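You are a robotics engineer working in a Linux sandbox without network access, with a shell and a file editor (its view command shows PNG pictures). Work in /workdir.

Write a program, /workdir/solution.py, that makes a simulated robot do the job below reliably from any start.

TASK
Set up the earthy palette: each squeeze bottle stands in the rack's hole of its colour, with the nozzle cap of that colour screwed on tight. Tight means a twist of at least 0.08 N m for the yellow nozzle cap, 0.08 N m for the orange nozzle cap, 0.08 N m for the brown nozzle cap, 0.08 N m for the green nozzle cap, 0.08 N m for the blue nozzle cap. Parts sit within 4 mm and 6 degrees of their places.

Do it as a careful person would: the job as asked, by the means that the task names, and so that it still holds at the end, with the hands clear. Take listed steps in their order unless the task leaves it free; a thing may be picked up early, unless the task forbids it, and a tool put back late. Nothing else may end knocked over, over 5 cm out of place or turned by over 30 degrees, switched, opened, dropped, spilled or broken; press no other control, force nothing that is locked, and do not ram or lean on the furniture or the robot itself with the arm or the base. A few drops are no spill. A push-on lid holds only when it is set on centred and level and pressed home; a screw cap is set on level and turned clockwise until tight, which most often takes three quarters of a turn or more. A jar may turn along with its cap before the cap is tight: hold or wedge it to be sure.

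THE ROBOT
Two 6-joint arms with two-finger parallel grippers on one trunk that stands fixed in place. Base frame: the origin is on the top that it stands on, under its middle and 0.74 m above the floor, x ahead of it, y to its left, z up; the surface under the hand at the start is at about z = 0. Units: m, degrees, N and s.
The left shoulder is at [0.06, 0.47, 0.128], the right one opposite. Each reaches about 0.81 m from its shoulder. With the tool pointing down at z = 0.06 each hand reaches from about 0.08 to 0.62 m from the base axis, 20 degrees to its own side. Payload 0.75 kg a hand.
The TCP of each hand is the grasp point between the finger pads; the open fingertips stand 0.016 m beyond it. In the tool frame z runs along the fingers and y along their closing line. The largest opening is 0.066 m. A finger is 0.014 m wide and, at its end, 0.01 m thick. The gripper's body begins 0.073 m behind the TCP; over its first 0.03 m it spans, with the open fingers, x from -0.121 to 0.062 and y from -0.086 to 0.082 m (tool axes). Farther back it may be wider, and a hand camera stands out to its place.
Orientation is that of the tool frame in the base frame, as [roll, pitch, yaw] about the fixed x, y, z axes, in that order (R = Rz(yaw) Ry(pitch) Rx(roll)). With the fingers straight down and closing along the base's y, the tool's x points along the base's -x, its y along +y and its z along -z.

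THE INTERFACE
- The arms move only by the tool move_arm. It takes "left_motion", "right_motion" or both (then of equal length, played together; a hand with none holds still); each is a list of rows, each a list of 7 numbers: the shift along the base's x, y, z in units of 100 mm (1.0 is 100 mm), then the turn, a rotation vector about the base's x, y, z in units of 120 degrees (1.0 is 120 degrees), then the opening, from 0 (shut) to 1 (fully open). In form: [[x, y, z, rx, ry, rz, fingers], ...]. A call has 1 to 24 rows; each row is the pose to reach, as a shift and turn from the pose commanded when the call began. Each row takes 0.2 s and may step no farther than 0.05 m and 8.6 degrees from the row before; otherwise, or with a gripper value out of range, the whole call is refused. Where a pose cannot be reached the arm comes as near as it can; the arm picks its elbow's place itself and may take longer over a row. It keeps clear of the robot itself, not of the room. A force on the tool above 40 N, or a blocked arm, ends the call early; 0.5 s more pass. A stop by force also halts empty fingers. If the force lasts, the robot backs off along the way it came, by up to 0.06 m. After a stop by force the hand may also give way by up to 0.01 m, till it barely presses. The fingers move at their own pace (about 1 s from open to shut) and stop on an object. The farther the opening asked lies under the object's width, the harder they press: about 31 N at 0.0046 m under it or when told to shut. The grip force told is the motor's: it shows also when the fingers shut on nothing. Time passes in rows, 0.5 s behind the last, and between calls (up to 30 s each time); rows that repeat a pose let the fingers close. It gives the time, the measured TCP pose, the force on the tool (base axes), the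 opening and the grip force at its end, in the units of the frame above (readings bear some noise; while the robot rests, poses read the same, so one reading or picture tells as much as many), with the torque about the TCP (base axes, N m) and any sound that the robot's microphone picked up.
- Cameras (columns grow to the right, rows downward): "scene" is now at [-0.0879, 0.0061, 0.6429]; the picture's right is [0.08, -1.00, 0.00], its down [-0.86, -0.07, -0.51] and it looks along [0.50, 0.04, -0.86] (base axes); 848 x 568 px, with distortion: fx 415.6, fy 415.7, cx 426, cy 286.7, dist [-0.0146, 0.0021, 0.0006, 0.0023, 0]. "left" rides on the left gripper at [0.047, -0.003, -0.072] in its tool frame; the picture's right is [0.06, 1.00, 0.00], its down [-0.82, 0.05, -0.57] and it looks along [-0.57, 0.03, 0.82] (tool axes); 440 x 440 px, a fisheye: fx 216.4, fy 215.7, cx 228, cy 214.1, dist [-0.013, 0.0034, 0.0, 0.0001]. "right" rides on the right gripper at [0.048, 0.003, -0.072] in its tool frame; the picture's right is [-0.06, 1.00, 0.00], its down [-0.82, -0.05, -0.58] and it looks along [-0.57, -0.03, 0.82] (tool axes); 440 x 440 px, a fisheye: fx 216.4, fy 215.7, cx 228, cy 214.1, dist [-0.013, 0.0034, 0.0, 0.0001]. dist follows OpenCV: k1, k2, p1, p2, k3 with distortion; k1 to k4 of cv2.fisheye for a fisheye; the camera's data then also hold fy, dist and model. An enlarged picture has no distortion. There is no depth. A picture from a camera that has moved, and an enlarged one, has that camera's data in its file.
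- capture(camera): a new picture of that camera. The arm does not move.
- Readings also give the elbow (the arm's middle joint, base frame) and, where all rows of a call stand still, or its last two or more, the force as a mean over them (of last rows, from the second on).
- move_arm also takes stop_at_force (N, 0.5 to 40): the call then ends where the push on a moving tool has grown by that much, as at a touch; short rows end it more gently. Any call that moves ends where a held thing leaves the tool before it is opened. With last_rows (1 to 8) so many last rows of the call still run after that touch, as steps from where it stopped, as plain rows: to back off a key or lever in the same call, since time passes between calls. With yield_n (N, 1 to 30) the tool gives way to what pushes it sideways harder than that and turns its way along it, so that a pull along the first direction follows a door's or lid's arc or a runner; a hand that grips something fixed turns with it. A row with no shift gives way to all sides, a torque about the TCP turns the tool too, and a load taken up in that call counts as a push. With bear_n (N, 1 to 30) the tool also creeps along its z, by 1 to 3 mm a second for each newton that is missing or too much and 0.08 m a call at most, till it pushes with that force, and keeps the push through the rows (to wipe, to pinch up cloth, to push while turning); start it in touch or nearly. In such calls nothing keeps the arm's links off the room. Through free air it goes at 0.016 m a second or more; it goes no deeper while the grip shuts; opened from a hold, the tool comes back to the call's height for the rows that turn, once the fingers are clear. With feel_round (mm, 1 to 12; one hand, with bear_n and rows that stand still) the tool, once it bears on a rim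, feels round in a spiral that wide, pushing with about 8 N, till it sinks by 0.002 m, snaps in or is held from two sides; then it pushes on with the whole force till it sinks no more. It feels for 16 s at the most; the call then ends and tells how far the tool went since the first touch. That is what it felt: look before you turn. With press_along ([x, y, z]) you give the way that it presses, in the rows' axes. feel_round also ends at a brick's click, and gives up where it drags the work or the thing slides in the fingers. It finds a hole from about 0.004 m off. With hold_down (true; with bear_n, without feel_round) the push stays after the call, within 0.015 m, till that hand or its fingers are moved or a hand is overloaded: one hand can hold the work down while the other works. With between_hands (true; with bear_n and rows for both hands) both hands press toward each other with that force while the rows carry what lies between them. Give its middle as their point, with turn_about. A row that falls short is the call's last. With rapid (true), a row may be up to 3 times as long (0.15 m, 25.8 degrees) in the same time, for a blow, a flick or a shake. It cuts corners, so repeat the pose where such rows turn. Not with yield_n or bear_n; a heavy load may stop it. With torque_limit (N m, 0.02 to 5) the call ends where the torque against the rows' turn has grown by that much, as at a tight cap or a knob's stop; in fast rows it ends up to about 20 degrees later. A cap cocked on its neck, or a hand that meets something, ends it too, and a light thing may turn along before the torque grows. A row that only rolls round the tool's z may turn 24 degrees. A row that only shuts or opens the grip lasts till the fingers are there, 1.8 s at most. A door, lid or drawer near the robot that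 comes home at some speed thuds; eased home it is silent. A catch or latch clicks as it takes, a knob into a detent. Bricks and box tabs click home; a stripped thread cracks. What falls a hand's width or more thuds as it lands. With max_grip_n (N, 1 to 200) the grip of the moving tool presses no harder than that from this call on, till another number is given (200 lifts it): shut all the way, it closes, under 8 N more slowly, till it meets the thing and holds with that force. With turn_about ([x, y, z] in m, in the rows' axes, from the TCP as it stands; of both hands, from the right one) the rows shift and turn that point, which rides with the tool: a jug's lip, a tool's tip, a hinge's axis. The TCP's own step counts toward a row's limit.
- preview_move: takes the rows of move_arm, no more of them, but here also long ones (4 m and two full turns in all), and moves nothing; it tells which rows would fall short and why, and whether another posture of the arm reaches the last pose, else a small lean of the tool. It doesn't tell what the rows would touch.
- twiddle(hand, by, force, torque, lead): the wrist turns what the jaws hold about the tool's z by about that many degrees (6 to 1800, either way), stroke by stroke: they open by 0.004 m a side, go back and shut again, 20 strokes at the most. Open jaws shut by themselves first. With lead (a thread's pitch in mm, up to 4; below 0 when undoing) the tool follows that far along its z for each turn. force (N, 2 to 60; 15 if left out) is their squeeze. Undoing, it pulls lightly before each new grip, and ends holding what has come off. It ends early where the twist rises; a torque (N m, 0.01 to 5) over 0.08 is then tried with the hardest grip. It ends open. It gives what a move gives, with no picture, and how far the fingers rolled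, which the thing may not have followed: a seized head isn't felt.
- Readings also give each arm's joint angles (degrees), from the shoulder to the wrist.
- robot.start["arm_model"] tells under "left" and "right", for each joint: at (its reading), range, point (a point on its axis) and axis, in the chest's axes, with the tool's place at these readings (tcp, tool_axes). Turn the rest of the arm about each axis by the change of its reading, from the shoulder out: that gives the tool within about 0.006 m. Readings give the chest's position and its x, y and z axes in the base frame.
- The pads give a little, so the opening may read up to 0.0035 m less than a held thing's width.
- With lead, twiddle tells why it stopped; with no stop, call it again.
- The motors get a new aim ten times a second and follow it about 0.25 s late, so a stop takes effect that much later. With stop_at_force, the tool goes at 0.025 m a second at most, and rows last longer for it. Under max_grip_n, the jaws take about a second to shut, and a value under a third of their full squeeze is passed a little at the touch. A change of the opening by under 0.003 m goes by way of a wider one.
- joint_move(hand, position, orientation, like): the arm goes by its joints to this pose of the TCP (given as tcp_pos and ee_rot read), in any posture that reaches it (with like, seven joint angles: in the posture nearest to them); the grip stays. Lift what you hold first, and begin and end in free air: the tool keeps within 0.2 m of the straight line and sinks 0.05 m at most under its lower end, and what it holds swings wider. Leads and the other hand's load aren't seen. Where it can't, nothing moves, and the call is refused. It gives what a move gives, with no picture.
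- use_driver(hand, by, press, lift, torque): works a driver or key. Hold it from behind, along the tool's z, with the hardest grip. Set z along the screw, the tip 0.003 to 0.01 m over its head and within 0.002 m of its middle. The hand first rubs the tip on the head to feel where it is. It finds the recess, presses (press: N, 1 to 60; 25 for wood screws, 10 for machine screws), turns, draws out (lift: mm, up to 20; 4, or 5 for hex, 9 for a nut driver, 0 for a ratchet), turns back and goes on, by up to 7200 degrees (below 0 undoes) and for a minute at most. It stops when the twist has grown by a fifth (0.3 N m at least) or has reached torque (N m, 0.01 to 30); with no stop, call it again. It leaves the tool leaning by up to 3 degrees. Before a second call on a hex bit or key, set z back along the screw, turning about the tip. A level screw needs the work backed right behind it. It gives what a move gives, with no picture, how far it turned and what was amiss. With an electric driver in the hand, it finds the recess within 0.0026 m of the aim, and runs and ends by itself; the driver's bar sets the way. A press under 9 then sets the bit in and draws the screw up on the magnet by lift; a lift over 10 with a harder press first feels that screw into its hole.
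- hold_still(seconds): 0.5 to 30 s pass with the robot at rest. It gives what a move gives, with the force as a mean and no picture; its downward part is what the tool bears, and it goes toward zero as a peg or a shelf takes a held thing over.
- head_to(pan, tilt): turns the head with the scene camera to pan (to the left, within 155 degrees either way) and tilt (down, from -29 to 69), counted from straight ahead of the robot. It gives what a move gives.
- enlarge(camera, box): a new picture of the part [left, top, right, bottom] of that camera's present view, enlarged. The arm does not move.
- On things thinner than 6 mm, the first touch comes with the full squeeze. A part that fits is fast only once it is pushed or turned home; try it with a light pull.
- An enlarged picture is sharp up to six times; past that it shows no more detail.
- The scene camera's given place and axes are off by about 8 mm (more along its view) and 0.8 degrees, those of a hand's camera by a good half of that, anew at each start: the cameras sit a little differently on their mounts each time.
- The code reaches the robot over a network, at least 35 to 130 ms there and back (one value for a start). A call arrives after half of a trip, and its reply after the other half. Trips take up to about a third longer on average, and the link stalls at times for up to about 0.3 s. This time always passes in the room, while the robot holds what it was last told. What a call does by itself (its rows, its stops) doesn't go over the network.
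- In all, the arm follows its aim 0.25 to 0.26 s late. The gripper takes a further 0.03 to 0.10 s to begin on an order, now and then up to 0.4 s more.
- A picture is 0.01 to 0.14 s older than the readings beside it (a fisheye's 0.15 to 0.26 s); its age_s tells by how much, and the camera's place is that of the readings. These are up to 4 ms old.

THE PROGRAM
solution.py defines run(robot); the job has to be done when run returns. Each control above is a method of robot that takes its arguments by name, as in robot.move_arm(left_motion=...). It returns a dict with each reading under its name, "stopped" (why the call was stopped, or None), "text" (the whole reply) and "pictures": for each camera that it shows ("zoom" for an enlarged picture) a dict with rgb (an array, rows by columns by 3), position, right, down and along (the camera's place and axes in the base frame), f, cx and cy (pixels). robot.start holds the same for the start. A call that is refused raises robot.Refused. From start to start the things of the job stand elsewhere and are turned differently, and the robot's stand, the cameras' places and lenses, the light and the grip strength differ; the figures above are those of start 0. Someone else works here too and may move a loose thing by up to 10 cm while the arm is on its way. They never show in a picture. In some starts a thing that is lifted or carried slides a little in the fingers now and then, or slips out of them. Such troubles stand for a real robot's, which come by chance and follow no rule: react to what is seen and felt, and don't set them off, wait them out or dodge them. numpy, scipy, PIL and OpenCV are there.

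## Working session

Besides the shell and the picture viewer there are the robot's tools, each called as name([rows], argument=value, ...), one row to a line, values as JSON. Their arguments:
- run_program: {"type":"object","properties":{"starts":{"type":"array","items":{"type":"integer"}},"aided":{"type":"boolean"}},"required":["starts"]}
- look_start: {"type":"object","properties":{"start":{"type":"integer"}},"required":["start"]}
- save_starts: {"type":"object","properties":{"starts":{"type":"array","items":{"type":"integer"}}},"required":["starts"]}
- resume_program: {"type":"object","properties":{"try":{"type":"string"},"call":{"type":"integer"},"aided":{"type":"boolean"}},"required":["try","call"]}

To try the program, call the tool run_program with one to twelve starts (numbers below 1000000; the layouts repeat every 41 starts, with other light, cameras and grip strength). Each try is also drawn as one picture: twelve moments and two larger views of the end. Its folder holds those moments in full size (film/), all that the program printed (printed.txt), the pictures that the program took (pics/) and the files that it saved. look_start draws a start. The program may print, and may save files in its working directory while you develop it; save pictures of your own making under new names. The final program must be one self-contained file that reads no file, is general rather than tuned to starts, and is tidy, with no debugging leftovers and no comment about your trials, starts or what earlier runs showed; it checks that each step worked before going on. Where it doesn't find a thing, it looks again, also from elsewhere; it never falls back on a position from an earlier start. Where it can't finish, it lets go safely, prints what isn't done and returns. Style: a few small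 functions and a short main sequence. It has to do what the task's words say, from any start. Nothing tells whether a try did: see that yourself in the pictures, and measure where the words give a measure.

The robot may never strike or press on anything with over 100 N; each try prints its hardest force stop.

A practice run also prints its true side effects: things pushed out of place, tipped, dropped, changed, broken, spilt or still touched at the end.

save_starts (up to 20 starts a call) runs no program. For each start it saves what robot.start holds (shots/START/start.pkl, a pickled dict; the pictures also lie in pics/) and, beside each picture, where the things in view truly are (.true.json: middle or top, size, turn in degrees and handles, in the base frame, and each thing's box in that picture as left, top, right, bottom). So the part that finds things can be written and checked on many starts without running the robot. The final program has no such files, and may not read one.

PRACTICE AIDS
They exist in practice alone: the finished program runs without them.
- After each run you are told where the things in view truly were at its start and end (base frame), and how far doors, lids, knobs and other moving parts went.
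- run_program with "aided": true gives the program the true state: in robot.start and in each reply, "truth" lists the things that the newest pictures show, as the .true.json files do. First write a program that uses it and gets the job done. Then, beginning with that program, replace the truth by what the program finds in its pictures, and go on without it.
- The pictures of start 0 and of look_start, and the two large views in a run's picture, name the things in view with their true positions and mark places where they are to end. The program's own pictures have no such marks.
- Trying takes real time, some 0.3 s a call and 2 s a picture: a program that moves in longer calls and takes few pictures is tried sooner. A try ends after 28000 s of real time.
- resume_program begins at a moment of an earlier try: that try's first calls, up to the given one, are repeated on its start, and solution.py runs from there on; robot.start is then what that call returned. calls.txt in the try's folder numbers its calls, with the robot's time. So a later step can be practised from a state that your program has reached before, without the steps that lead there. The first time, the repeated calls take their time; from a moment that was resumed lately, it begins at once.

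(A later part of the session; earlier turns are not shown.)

run_program(starts=[58,64,0,2,3,5,7,9,10,12,13,16], aided=true)

```text
start 58: the program ran to its end; ended at 931 s after 502 calls; force stops 0; side effects: none; picture: runs/037_start58/film.png
truly, at the start (base frame, m): paint bottle rack middle [0.302, -0.002, 0.031], turned -90.0 degrees; yellow squeeze bottle middle [0.178, 0.297, 0.065], turned 43.0 degrees; orange squeeze bottle middle [0.114, 0.16, 0.051], turned 42.0 degrees; brown squeeze bottle middle [0.434, 0.392, 0.051], turned 166.0 degrees; green squeeze bottle middle [0.198, 0.443, 0.02], turned -22.0 degrees; blue squeeze bottle middle [0.414, -0.019, 0.065], turned -99.0 degrees; yellow nozzle cap middle [0.188, -0.185, 0.037], turned 74.0 degrees; orange nozzle cap middle [0.375, -0.091, 0.037], turned 114.0 degrees; brown nozzle cap middle [0.105, -0.063, 0.011], turned 102.0 degrees; green nozzle cap middle [0.515, -0.353, 0.011], turned -69.0 degrees; blue nozzle cap middle [0.414, -0.336, 0.037], turned 102.0 degrees; bottle work board middle [0.309, -0.002, 0.007], turned -90.0 degrees; palette leaflet middle [0.582, 0.006, 0.133], turned -90.0 degrees
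truly, at the end (base frame, m): paint bottle rack middle [0.302, -0.002, 0.031], turned -90.0 degrees; yellow squeeze bottle middle [0.308, 0.125, 0.073], turned 47.0 degrees; orange squeeze bottle middle [0.308, 0.062, 0.073], turned 27.0 degrees; brown squeeze bottle middle [0.31, -0.003, 0.073], turned 160.0 degrees; green squeeze bottle middle [0.309, -0.066, 0.073], turned -78.0 degrees; blue squeeze bottle middle [0.309, -0.13, 0.073], turned -73.0 degrees; yellow nozzle cap middle [0.308, 0.125, 0.139], turned 80.0 degrees; orange nozzle cap middle [0.308, 0.062, 0.133], turned -42.0 degrees; brown nozzle cap middle [0.105, -0.063, 0.011], turned 102.0 degrees; green nozzle cap middle [0.515, -0.353, 0.011], turned -69.0 degrees; blue nozzle cap middle [0.309, -0.13, 0.133], turned 117.0 degrees; bottle work board middle [0.309, -0.002, 0.007], turned -90.0 degrees; palette leaflet middle [0.582, 0.006, 0.133], turned -90.0 degrees
Setback: the yellow cap is not on its bottle
Setback: the yellow cap is no longer there
Setback: the yellow cap is no longer there
Setback: the yellow cap is no longer there
Setback: the yellow cap is no longer there
Setback: the yellow cap is no longer there
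Setback: the yellow cap is no longer there
CRASH RuntimeError: too many setbacks

start 64: the program ran to its end; ended at 919 s after 505 calls; force stops 0; side effects: none; picture: runs/037_start64/film.png
truly, at the start (base frame, m): paint bottle rack middle [0.323, -0.027, 0.031], turned 97.0 degrees; yellow squeeze bottle middle [0.209, 0.491, 0.02], turned -1.0 degrees; orange squeeze bottle middle [0.253, 0.236, 0.065], turned -14.0 degrees; brown squeeze bottle middle [0.531, 0.401, 0.051], turned 135.0 degrees; green squeeze bottle middle [0.221, 0.155, 0.065], turned -59.0 degrees; blue squeeze bottle middle [0.391, 0.366, 0.065], turned 132.0 degrees; yellow nozzle cap middle [0.193, 0.065, 0.037], turned -141.0 degrees; orange nozzle cap middle [0.433, 0.075, 0.037], turned 65.0 degrees; brown nozzle cap middle [0.443, -0.072, 0.037], turned 138.0 degrees; green nozzle cap middle [0.222, -0.262, 0.037], turned 178.0 degrees; blue nozzle cap middle [0.483, -0.203, 0.037], turned 100.0 degrees; bottle work board middle [0.342, 0.052, 0.007], turned -91.0 degrees; palette leaflet middle [0.634, 0.036, 0.133], turned -89.0 degrees
truly, at the end (base frame, m): paint bottle rack middle [0.323, -0.026, 0.031], turned 97.0 degrees; yellow squeeze bottle middle [0.331, -0.153, 0.073], turned -116.0 degrees; orange squeeze bottle middle [0.323, -0.09, 0.073], turned 2.0 degrees; brown squeeze bottle middle [0.315, -0.026, 0.073], turned 81.0 degrees; green squeeze bottle middle [0.309, 0.037, 0.073], turned -95.0 degrees; blue squeeze bottle middle [0.301, 0.101, 0.073], turned 61.0 degrees; yellow nozzle cap middle [0.331, -0.153, 0.133], turned 105.0 degrees; orange nozzle cap middle [0.323, -0.09, 0.133], turned 22.0 degrees; brown nozzle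 cap middle [0.315, -0.026, 0.133], turned 134.0 degrees; green nozzle cap middle [0.309, 0.037, 0.133], turned 4.0 degrees; blue nozzle cap middle [0.301, 0.101, 0.133], turned 137.0 degrees
Done.

start 0: the program ran to its end; ended at 1000 s after 587 calls; force stops 4, the hardest at 40 N; side effects: none; picture: runs/037_start0/film.png
truly, at the start (base frame, m): paint bottle rack middle [0.291, 0.047, 0.031], turned -89.0 degrees; yellow squeeze bottle middle [0.273, 0.299, 0.065], turned -119.0 degrees; orange squeeze bottle middle [0.393, 0.288, 0.065], turned 68.0 degrees; brown squeeze bottle middle [0.517, 0.376, 0.02], turned 90.0 degrees; green squeeze bottle middle [0.206, 0.216, 0.065], turned 15.0 degrees; blue squeeze bottle middle [0.368, 0.18, 0.065], turned 107.0 degrees; yellow nozzle cap middle [0.149, -0.286, 0.037], turned -125.0 degrees; orange nozzle cap middle [0.399, -0.082, 0.037], turned -39.0 degrees; brown nozzle cap middle [0.386, 0.096, 0.037], turned -14.0 degrees; green nozzle cap middle [0.346, -0.32, 0.037], turned -178.0 degrees; blue nozzle cap middle [0.431, -0.312, 0.037], turned -121.0 degrees; bottle work board middle [0.298, 0.047, 0.007], turned -89.0 degrees; palette leaflet middle [0.573, 0.029, 0.133], turned -89.0 degrees
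truly, at the end (base frame, m): paint bottle rack middle [0.29, 0.048, 0.031], turned -89.0 degrees; yellow squeeze bottle middle [0.295, 0.176, 0.073], turned -22.0 degrees; orange squeeze bottle middle [0.296, 0.111, 0.073], turned -26.0 degrees; brown squeeze bottle middle [0.297, 0.049, 0.073], turned 19.0 degrees; green squeeze bottle middle [0.298, -0.016, 0.073], turned 41.0 degrees; blue squeeze bottle middle [0.298, -0.079, 0.073], turned 95.0 degrees; yellow nozzle cap middle [0.295, 0.176, 0.133], turned -94.0 degrees; orange nozzle cap middle [0.296, 0.111, 0.133], turned -12.0 degrees; brown nozzle cap middle [0.297, 0.049, 0.133], turned 133.0 degrees; green nozzle cap middle [0.298, -0.016, 0.133], turned -164.0 degrees; blue nozzle cap middle [0.298, -0.079, 0.133], turned -126.0 degrees
Setback: the left arm was stopped: stopped in row 2 (left hand): the force on the tool passed its limit at 40 N (the readings are from after the stop); the commanded pose is now the measured one
Setback: the left arm was stopped: stopped in row 1 (left hand): the force on the tool passed its limit at 40 N (the readings are from after the stop); the commanded pose is now the measured one
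Setback: the left arm was stopped: stopped in row 4 (left hand): the force on the tool passed its limit at 40 N (the readings are from after the stop); the commanded pose is now the measured one
Setback: the left arm was stopped: stopped in row 4 (left hand): the force on the tool passed its limit at 40 N (the readings are from after the stop); the commanded pose is now the measured one
Setback: the brown cap is no longer there
Done.

start 2: the program ran to its end; ended at 850 s after 471 calls; force stops 0; side effects: none; picture: runs/037_start2/film.png
truly, at the start (base frame, m): paint bottle rack middle [0.244, 0.144, 0.031], turned 178.0 degrees; yellow squeeze bottle middle [0.445, 0.042, 0.065], turned 101.0 degrees; orange squeeze bottle middle [0.361, 0.331, 0.065], turned -48.0 degrees; brown squeeze bottle middle [0.19, 0.373, 0.065], turned 96.0 degrees; green squeeze bottle middle [0.46, 0.332, 0.065], turned 62.0 degrees; blue squeeze bottle middle [0.56, 0.397, 0.02], turned 91.0 degrees; yellow nozzle cap middle [0.276, 0.041, 0.037], turned 65.0 degrees; orange nozzle cap middle [0.214, -0.002, 0.037], turned 30.0 degrees; brown nozzle cap middle [0.35, -0.327, 0.037], turned 120.0 degrees; green nozzle cap middle [0.212, -0.223, 0.037], turned 73.0 degrees; blue nozzle cap middle [0.209, -0.094, 0.037], turned -70.0 degrees; bottle work board middle [0.342, 0.039, 0.007], turned -89.0 degrees; palette leaflet middle [0.625, 0.039, 0.133], turned -90.0 degrees
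truly, at the end (base frame, m): paint bottle rack middle [0.244, 0.145, 0.031], turned 178.0 degrees; yellow squeeze bottle middle [0.371, 0.134, 0.073], turned -20.0 degrees; orange squeeze bottle middle [0.307, 0.136, 0.073], turned -91.0 degrees; brown squeeze bottle middle [0.243, 0.138, 0.073], turned 69.0 degrees; green squeeze bottle middle [0.18, 0.141, 0.073], turned -36.0 degrees; blue squeeze bottle middle [0.116, 0.142, 0.073], turned 135.0 degrees; yellow nozzle cap middle [0.371, 0.134, 0.133], turned 69.0 degrees; orange nozzle cap middle [0.307, 0.136, 0.133], turned 35.0 degrees; brown nozzle cap middle [0.243, 0.138, 0.133], turned 116.0 degrees; green nozzle cap middle [0.18, 0.141, 0.133], turned 3.0 degrees; blue nozzle cap middle [0.116, 0.142, 0.133], turned -86.0 degrees
Done.

start 3: the program ran to its end; ended at 1066 s after 580 calls; force stops 0; side effects: none; picture: runs/037_start3/film.png
truly, at the start (base frame, m): paint bottle rack middle [0.318, 0.028, 0.031], turned 134.0 degrees; yellow squeeze bottle middle [0.59, 0.295, 0.02], turned -90.0 degrees; orange squeeze bottle middle [0.291, 0.443, 0.02], turned -3.0 degrees; brown squeeze bottle middle [0.349, 0.297, 0.065], turned -41.0 degrees; green squeeze bottle middle [0.485, 0.446, 0.02], turned -18.0 degrees; blue squeeze bottle middle [0.416, 0.241, 0.065], turned 61.0 degrees; yellow nozzle cap middle [0.322, -0.289, 0.037], turned -104.0 degrees; orange nozzle cap middle [0.305, -0.354, 0.037], turned -36.0 degrees; brown nozzle cap middle [0.552, -0.355, 0.014], turned 88.0 degrees; green nozzle cap middle [0.377, -0.211, 0.037], turned -153.0 degrees; blue nozzle cap middle [0.21, -0.242, 0.037], turned 136.0 degrees; bottle work board middle [0.352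, -0.014, 0.007], turned -91.0 degrees; palette leaflet middle [0.627, -0.052, 0.133], turned -90.0 degrees
truly, at the end (base frame, m): paint bottle rack middle [0.318, 0.028, 0.031], turned 134.0 degrees; yellow squeeze bottle middle [0.402, -0.067, 0.073], turned 34.0 degrees; orange squeeze bottle middle [0.357, -0.023, 0.073], turned 178.0 degrees; brown squeeze bottle middle [0.311, 0.023, 0.073], turned 130.0 degrees; green squeeze bottle middle [0.267, 0.07, 0.073], turned 89.0 degrees; blue squeeze bottle middle [0.224, 0.116, 0.073], turned 1.0 degrees; yellow nozzle cap middle [0.402, -0.067, 0.133], turned -127.0 degrees; orange nozzle cap middle [0.357, -0.023, 0.133], turned -16.0 degrees; brown nozzle cap middle [0.311, 0.023, 0.133], turned -165.0 degrees; green nozzle cap middle [0.267, 0.07, 0.133], turned -108.0 degrees; blue nozzle cap middle [0.224, 0.116, 0.133], turned 161.0 degrees; folded yellow t-shirt middle [0.208, 0.741, 0.031], turned -88.0 degrees; folded yellow t-shirt middle [0.2, 0.743, 0.01], turned -91.0 degrees
Setback: the left arm was stopped: stopped in row 3 (left hand): the held thing left the tool; the commanded pose is now the measured one
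Setback: the left arm was stopped: stopped in row 6 (left hand): the held thing left the tool; the commanded pose is now the measured one
Done.

start 5: the program ran to its end; ended at 948 s after 524 calls; force stops 0; side effects: none; picture: runs/037_start5/film.png
truly, at the start (base frame, m): paint bottle rack middle [0.244, 0.006, 0.031], turned -91.0 degrees; yellow squeeze bottle middle [0.449, 0.309, 0.051], turned 96.0 degrees; orange squeeze bottle middle [0.341, 0.152, 0.065], turned 75.0 degrees; brown squeeze bottle middle [0.117, 0.035, 0.065], turned 59.0 degrees; green squeeze bottle middle [0.116, 0.126, 0.065], turned -161.0 degrees; blue squeeze bottle middle [0.346, 0.218, 0.065], turned 1.0 degrees; yellow nozzle cap middle [0.362, -0.122, 0.037], turned 53.0 degrees; orange nozzle cap middle [0.365, -0.309, 0.037], turned 96.0 degrees; brown nozzle cap middle [0.391, -0.014, 0.037], turned 166.0 degrees; green nozzle cap middle [0.102, -0.203, 0.037], turned -87.0 degrees; blue nozzle cap middle [0.131, -0.115, 0.037], turned -175.0 degrees; bottle work board middle [0.251, 0.006, 0.007], turned -91.0 degrees; palette leaflet middle [0.525, 0.047, 0.133], turned -89.0 degrees
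truly, at the end (base frame, m): paint bottle rack middle [0.244, 0.006, 0.031], turned -91.0 degrees; yellow squeeze bottle middle [0.252, 0.135, 0.073], turned 55.0 degrees; orange squeeze bottle middle [0.251, 0.07, 0.073], turned 50.0 degrees; brown squeeze bottle middle [0.25, 0.007, 0.073], turned 60.0 degrees; green squeeze bottle middle [0.252, -0.059, 0.073], turned -150.0 degrees; blue squeeze bottle middle [0.25, -0.122, 0.073], turned -110.0 degrees; yellow nozzle cap middle [0.252, 0.135, 0.133], turned 43.0 degrees; orange nozzle cap middle [0.251, 0.07, 0.133], turned 133.0 degrees; brown nozzle cap middle [0.25, 0.007, 0.133], turned 69.0 degrees; green nozzle cap middle [0.252, -0.059, 0.133], turned -71.0 degrees; blue nozzle cap middle [0.25, -0.122, 0.133], turned 92.0 degrees; palette leaflet middle [0.525, 0.047, 0.133], turned -89.0 degrees
Done.

start 7: the program ran to its end; ended at 847 s after 472 calls; force stops 0; side effects: none; picture: runs/037_start7/film.png
truly, at the start (base frame, m): paint bottle rack middle [0.308, -0.033, 0.031], turned -112.0 degrees; yellow squeeze bottle middle [0.275, 0.18, 0.065], turned -71.0 degrees; orange squeeze bottle middle [0.265, 0.291, 0.065], turned 162.0 degrees; brown squeeze bottle middle [0.182, 0.302, 0.065], turned -10.0 degrees; green squeeze bottle middle [0.357, 0.365, 0.051], turned 73.0 degrees; blue squeeze bottle middle [0.077, 0.204, 0.051], turned 89.0 degrees; yellow nozzle cap middle [0.305, -0.456, 0.023], turned -14.0 degrees; orange nozzle cap middle [0.272, -0.406, 0.037], turned 88.0 degrees; brown nozzle cap middle [0.17, -0.064, 0.037], turned 82.0 degrees; green nozzle cap middle [0.386, -0.413, 0.037], turned -111.0 degrees; blue nozzle cap middle [0.109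, -0.165, 0.037], turned -11.0 degrees; bottle work board middle [0.259, -0.052, 0.007], turned -90.0 degrees; palette leaflet middle [0.534, -0.065, 0.133], turned -91.0 degrees
truly, at the end (base frame, m): paint bottle rack middle [0.308, -0.031, 0.031], turned -112.0 degrees; yellow squeeze bottle middle [0.363, 0.085, 0.073], turned -87.0 degrees; orange squeeze bottle middle [0.338, 0.027, 0.073], turned -155.0 degrees; brown squeeze bottle middle [0.314, -0.033, 0.073], turned 7.0 degrees; green squeeze bottle middle [0.29, -0.093, 0.073], turned 40.0 degrees; blue squeeze bottle middle [0.267, -0.154, 0.073], turned 34.0 degrees; yellow nozzle cap middle [0.363, 0.085, 0.133], turned 108.0 degrees; orange nozzle cap middle [0.338, 0.027, 0.133], turned 161.0 degrees; brown nozzle cap middle [0.314, -0.033, 0.133], turned 14.0 degrees; green nozzle cap middle [0.29, -0.093, 0.133], turned -96.0 degrees; blue nozzle cap middle [0.267, -0.154, 0.133], turned -94.0 degrees; palette leaflet middle [0.534, -0.065, 0.133], turned -91.0 degrees
Done.

start 9: the program ran to its end; ended at 817 s after 473 calls; force stops 0; side effects: none; picture: runs/037_start9/film.png
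truly, at the start (base frame, m): paint bottle rack middle [0.291, -0.008, 0.031], turned -89.0 degrees; yellow squeeze bottle middle [0.448, 0.353, 0.065], turned 150.0 degrees; orange squeeze bottle middle [0.358, 0.21, 0.065], turned -144.0 degrees; brown squeeze bottle middle [0.414, 0.035, 0.065], turned 31.0 degrees; green squeeze bottle middle [0.051, 0.175, 0.02], turned -85.0 degrees; blue squeeze bottle middle [0.28, 0.321, 0.065], turned 3.0 degrees; yellow nozzle cap middle [0.274, -0.229, 0.037], turned -80.0 degrees; orange nozzle cap middle [0.421, -0.04, 0.037], turned -39.0 degrees; brown nozzle cap middle [0.174, -0.214, 0.037], turned -153.0 degrees; green nozzle cap middle [0.381, -0.096, 0.037], turned 89.0 degrees; blue nozzle cap middle [0.151, -0.028, 0.037], turned -88.0 degrees; bottle work board middle [0.298, -0.008, 0.007], turned -89.0 degrees; palette leaflet middle [0.587, 0.043, 0.133], turned -90.0 degrees
truly, at the end (base frame, m): paint bottle rack middle [0.291, -0.009, 0.031], turned -89.0 degrees; yellow squeeze bottle middle [0.297, 0.12, 0.073], turned 66.0 degrees; orange squeeze bottle middle [0.297, 0.056, 0.073], turned 165.0 degrees; brown squeeze bottle middle [0.299, -0.009, 0.073], turned -15.0 degrees; green squeeze bottle middle [0.3, -0.074, 0.073], turned 126.0 degrees; blue squeeze bottle middle [0.299, -0.136, 0.073], turned 6.0 degrees; yellow nozzle cap middle [0.297, 0.12, 0.133], turned -142.0 degrees; orange nozzle cap middle [0.297, 0.056, 0.133], turned -8.0 degrees; brown nozzle cap middle [0.299, -0.009, 0.133], turned 177.0 degrees; green nozzle cap middle [0.3, -0.074, 0.133], turned 105.0 degrees; blue nozzle cap middle [0.299, -0.136, 0.133], turned -133.0 degrees
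Done.

start 10: the program ran to its end; ended at 936 s after 519 calls; force stops 0; side effects: none; picture: runs/037_start10/film.png
truly, at the start (base frame, m): paint bottle rack middle [0.338, -0.032, 0.031], turned -79.0 degrees; yellow squeeze bottle middle [0.376, 0.366, 0.065], turned -31.0 degrees; orange squeeze bottle middle [0.284, 0.355, 0.065], turned 85.0 degrees; brown squeeze bottle middle [0.262, 0.204, 0.065], turned 53.0 degrees; green squeeze bottle middle [0.168, 0.29, 0.065], turned -171.0 degrees; blue squeeze bottle middle [0.052, -0.111, 0.02], turned -87.0 degrees; yellow nozzle cap middle [0.207, 0.002, 0.037], turned -101.0 degrees; orange nozzle cap middle [0.348, -0.351, 0.037], turned 21.0 degrees; brown nozzle cap middle [0.277, -0.411, 0.023], turned 175.0 degrees; green nozzle cap middle [0.135, -0.319, 0.037], turned 94.0 degrees; blue nozzle cap middle [0.264, -0.295, 0.037], turned 32.0 degrees; bottle work board middle [0.259, -0.002, 0.007], turned -90.0 degrees; palette leaflet middle [0.527, -0.002, 0.133], turned -90.0 degrees
truly, at the end (base frame, m): paint bottle rack middle [0.336, -0.033, 0.031], turned -79.0 degrees; yellow squeeze bottle middle [0.318, 0.094, 0.073], turned -109.0 degrees; orange squeeze bottle middle [0.329, 0.032, 0.073], turned 22.0 degrees; brown squeeze bottle middle [0.342, -0.033, 0.073], turned 51.0 degrees; green squeeze bottle middle [0.355, -0.095, 0.073], turned 149.0 degrees; blue squeeze bottle middle [0.367, -0.158, 0.073], turned 131.0 degrees; yellow nozzle cap middle [0.318, 0.094, 0.133], turned -118.0 degrees; orange nozzle cap middle [0.329, 0.032, 0.133], turned 56.0 degrees; brown nozzle cap middle [0.342, -0.033, 0.133], turned 176.0 degrees; green nozzle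 cap middle [0.355, -0.095, 0.133], turned -66.0 degrees; blue nozzle cap middle [0.367, -0.158, 0.133], turned 8.0 degrees
Done.

start 12: the program ran to its end; ended at 1004 s after 616 calls; force stops 0; side effects: none; picture: runs/037_start12/film.png
truly, at the start (base frame, m): paint bottle rack middle [0.331, -0.01, 0.031], turned -89.0 degrees; yellow squeeze bottle middle [0.371, 0.354, 0.065], turned -113.0 degrees; orange squeeze bottle middle [0.212, 0.107, 0.065], turned 5.0 degrees; brown squeeze bottle middle [0.46, 0.047, 0.065], turned -113.0 degrees; green squeeze bottle middle [0.365, 0.445, 0.02], turned -1.0 degrees; blue squeeze bottle middle [0.234, 0.263, 0.065], turned 66.0 degrees; yellow nozzle cap middle [0.238, -0.125, 0.037], turned 12.0 degrees; orange nozzle cap middle [0.313, -0.342, 0.037], turned -176.0 degrees; brown nozzle cap middle [0.378, -0.346, 0.037], turned 7.0 degrees; green nozzle cap middle [0.408, -0.178, 0.037], turned -49.0 degrees; blue nozzle cap middle [0.191, -0.056, 0.037], turned -4.0 degrees; bottle work board middle [0.338, -0.009, 0.007], turned -89.0 degrees; palette leaflet middle [0.634, -0.152, 0.133], turned -91.0 degrees
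truly, at the end (base frame, m): paint bottle rack middle [0.331, -0.013, 0.031], turned -89.0 degrees; yellow squeeze bottle middle [0.336, 0.116, 0.073], turned -163.0 degrees; orange squeeze bottle middle [0.337, 0.052, 0.073], turned 1.0 degrees; brown squeeze bottle middle [0.338, -0.014, 0.073], turned -101.0 degrees; green squeeze bottle middle [0.338, -0.078, 0.073], turned -149.0 degrees; blue squeeze bottle middle [0.341, -0.142, 0.073], turned 84.0 degrees; yellow nozzle cap middle [0.336, 0.116, 0.133], turned -34.0 degrees; orange nozzle cap middle [0.337, 0.052, 0.133], turned -90.0 degrees; brown nozzle cap middle [0.338, -0.014, 0.133], turned 21.0 degrees; green nozzle cap middle [0.338, -0.078, 0.133], turned 16.0 degrees; blue nozzle cap middle [0.341, -0.142, 0.133], turned -59.0 degrees; palette leaflet middle [0.634, -0.152, 0.133], turned -91.0 degrees; folded yellow t-shirt middle [0.209, 0.739, 0.031], turned -89.0 degrees; folded yellow t-shirt middle [0.201, 0.742, 0.01], turned -91.0 degrees
Done.

start 13: the program ran to its end; ended at 935 s after 536 calls; force stops 0; side effects: none; picture: runs/037_start13/film.png
truly, at the start (base frame, m): paint bottle rack middle [0.302, -0.002, 0.031], turned -90.0 degrees; yellow squeeze bottle middle [0.364, 0.298, 0.065], turned 46.0 degrees; orange squeeze bottle middle [0.084, 0.275, 0.02], turned -89.0 degrees; brown squeeze bottle middle [0.072, 0.13, 0.02], turned 90.0 degrees; green squeeze bottle middle [0.248, 0.359, 0.065], turned 15.0 degrees; blue squeeze bottle middle [0.39, 0.193, 0.065], turned 136.0 degrees; yellow nozzle cap middle [0.237, -0.418, 0.014], turned -4.0 degrees; orange nozzle cap middle [0.121, -0.184, 0.023], turned 112.0 degrees; brown nozzle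 cap middle [0.459, -0.279, 0.037], turned 0.0 degrees; green nozzle cap middle [0.174, -0.309, 0.037], turned -133.0 degrees; blue nozzle cap middle [0.324, -0.404, 0.023], turned -145.0 degrees; bottle work board middle [0.309, -0.002, 0.007], turned -90.0 degrees; palette leaflet middle [0.577, -0.002, 0.133], turned -90.0 degrees
truly, at the end (base frame, m): paint bottle rack middle [0.302, -0.001, 0.031], turned -90.0 degrees; yellow squeeze bottle middle [0.308, 0.127, 0.073], turned -48.0 degrees; orange squeeze bottle middle [0.308, 0.063, 0.073], turned -45.0 degrees; brown squeeze bottle middle [0.308, -0.001, 0.073], turned -91.0 degrees; green squeeze bottle middle [0.309, -0.066, 0.073], turned -87.0 degrees; blue squeeze bottle middle [0.308, -0.129, 0.073], turned 26.0 degrees; yellow nozzle cap middle [0.308, 0.127, 0.133], turned 69.0 degrees; orange nozzle cap middle [0.308, 0.063, 0.133], turned 44.0 degrees; brown nozzle cap middle [0.308, -0.001, 0.133], turned 52.0 degrees; green nozzle cap middle [0.309, -0.066, 0.133], turned 102.0 degrees; blue nozzle cap middle [0.308, -0.129, 0.133], turned -165.0 degrees
Done.

start 16: the program ran to its end; ended at 977 s after 596 calls; force stops 0; side effects: none; picture: runs/037_start16/film.png
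truly, at the start (base frame, m): paint bottle rack middle [0.179, 0.047, 0.031], turned 78.0 degrees; yellow squeeze bottle middle [0.434, 0.185, 0.065], turned 164.0 degrees; orange squeeze bottle middle [0.528, 0.335, 0.02], turned -90.0 degrees; brown squeeze bottle middle [0.397, -0.056, 0.065], turned 49.0 degrees; green squeeze bottle middle [0.225, 0.298, 0.065], turned -164.0 degrees; blue squeeze bottle middle [0.318, 0.489, 0.02], turned -1.0 degrees; yellow nozzle cap middle [0.397, -0.337, 0.037], turned -52.0 degrees; orange nozzle cap middle [0.459, -0.275, 0.037], turned -57.0 degrees; brown nozzle cap middle [0.344, -0.362, 0.023], turned 137.0 degrees; green nozzle cap middle [0.238, -0.409, 0.023], turned -163.0 degrees; blue nozzle cap middle [0.135, -0.258, 0.023], turned 59.0 degrees; bottle work board middle [0.305, 0.031, 0.007], turned -89.0 degrees; palette leaflet middle [0.58, -0.021, 0.133], turned -90.0 degrees
truly, at the end (base frame, m): paint bottle rack middle [0.178, 0.045, 0.031], turned 78.0 degrees; yellow squeeze bottle middle [0.146, -0.08, 0.073], turned 38.0 degrees; orange squeeze bottle middle [0.159, -0.017, 0.073], turned 47.0 degrees; brown squeeze bottle middle [0.171, 0.048, 0.073], turned 73.0 degrees; green squeeze bottle middle [0.184, 0.11, 0.073], turned 122.0 degrees; blue squeeze bottle middle [0.196, 0.171, 0.073], turned 39.0 degrees; yellow nozzle cap middle [0.146, -0.08, 0.133], turned -95.0 degrees; orange nozzle cap middle [0.159, -0.017, 0.133], turned 10.0 degrees; brown nozzle cap middle [0.171, 0.048, 0.133], turned 125.0 degrees; green nozzle cap middle [0.184, 0.11, 0.133], turned 69.0 degrees; blue nozzle cap middle [0.196, 0.171, 0.133], turned -8.0 degrees
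Setback: the orange bottle does not sit well in the fingers
Done.
```

```bash
cd /workdir; ls dev runs | head -120; wc -l dev/p*.py
```

```text
dev:
__pycache__
an1.py
an2.py
an3.py
an4.py
an5.py
an6.py
bench.py
build.py
cal13.pkl
cal15.pkl
cols.pkl
dbg.py
e1.py
e2.py
e3.py
e4.py
ed.py
exp1.py
fake.py
fitdims.py
furn.pkl
harness.py
kin.py
lying.txt
main.py
mo.py
mo2.py
mo3.py
mont.py
p1.py
p2.py
p3.py
p4.py
p5.py
p6.py
p7.py
p8.py
p9.py
prof.py
reach.py
selfc.pkl
sn.py
sv.py
sv2.py
sv3.py
sv4.py
sv5.py
t1.py
t10.py
t11.py
t12.py
t13.py
t14.py
t15.py
t16.py
t17.py
t18.py
t19.py
t2.py
t20.py
t21.py
t22.py
t23.py
t24.py
t25.py
t26.py
t27.py
t28.py
t29.py
t3.py
t30.py
t31.py
t32.py
t4.py
t5.py
t6.out
t6.py
t7.py
t8.py
t9.py
util.py
vis.py
x13.pkl
x15.pkl
yaws.pkl

runs:
004_start0
005_start0
006_start0
007_start0
008_start13
008_start15
009_start13
010_start15
011_start15
012_start13
012_start21
013_start15
014_start15
015_start15
016_start15
017_start15
018_start15
019_start14
020_start15
021_start15
022_start15
023_start15
024_start15
025_start15
026_start15
027_start15
028_start15
029_start13
029_start15
030_start0
030_start11
  201 dev/p1.py
  176 dev/p2.py
   91 dev/p3.py
  187 dev/p4.py
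  190 dev/p5.py
  123 dev/p6.py
  190 dev/p7.py
  215 dev/p8.py
   83 dev/p9.py
   22 dev/prof.py
 1478 total
```

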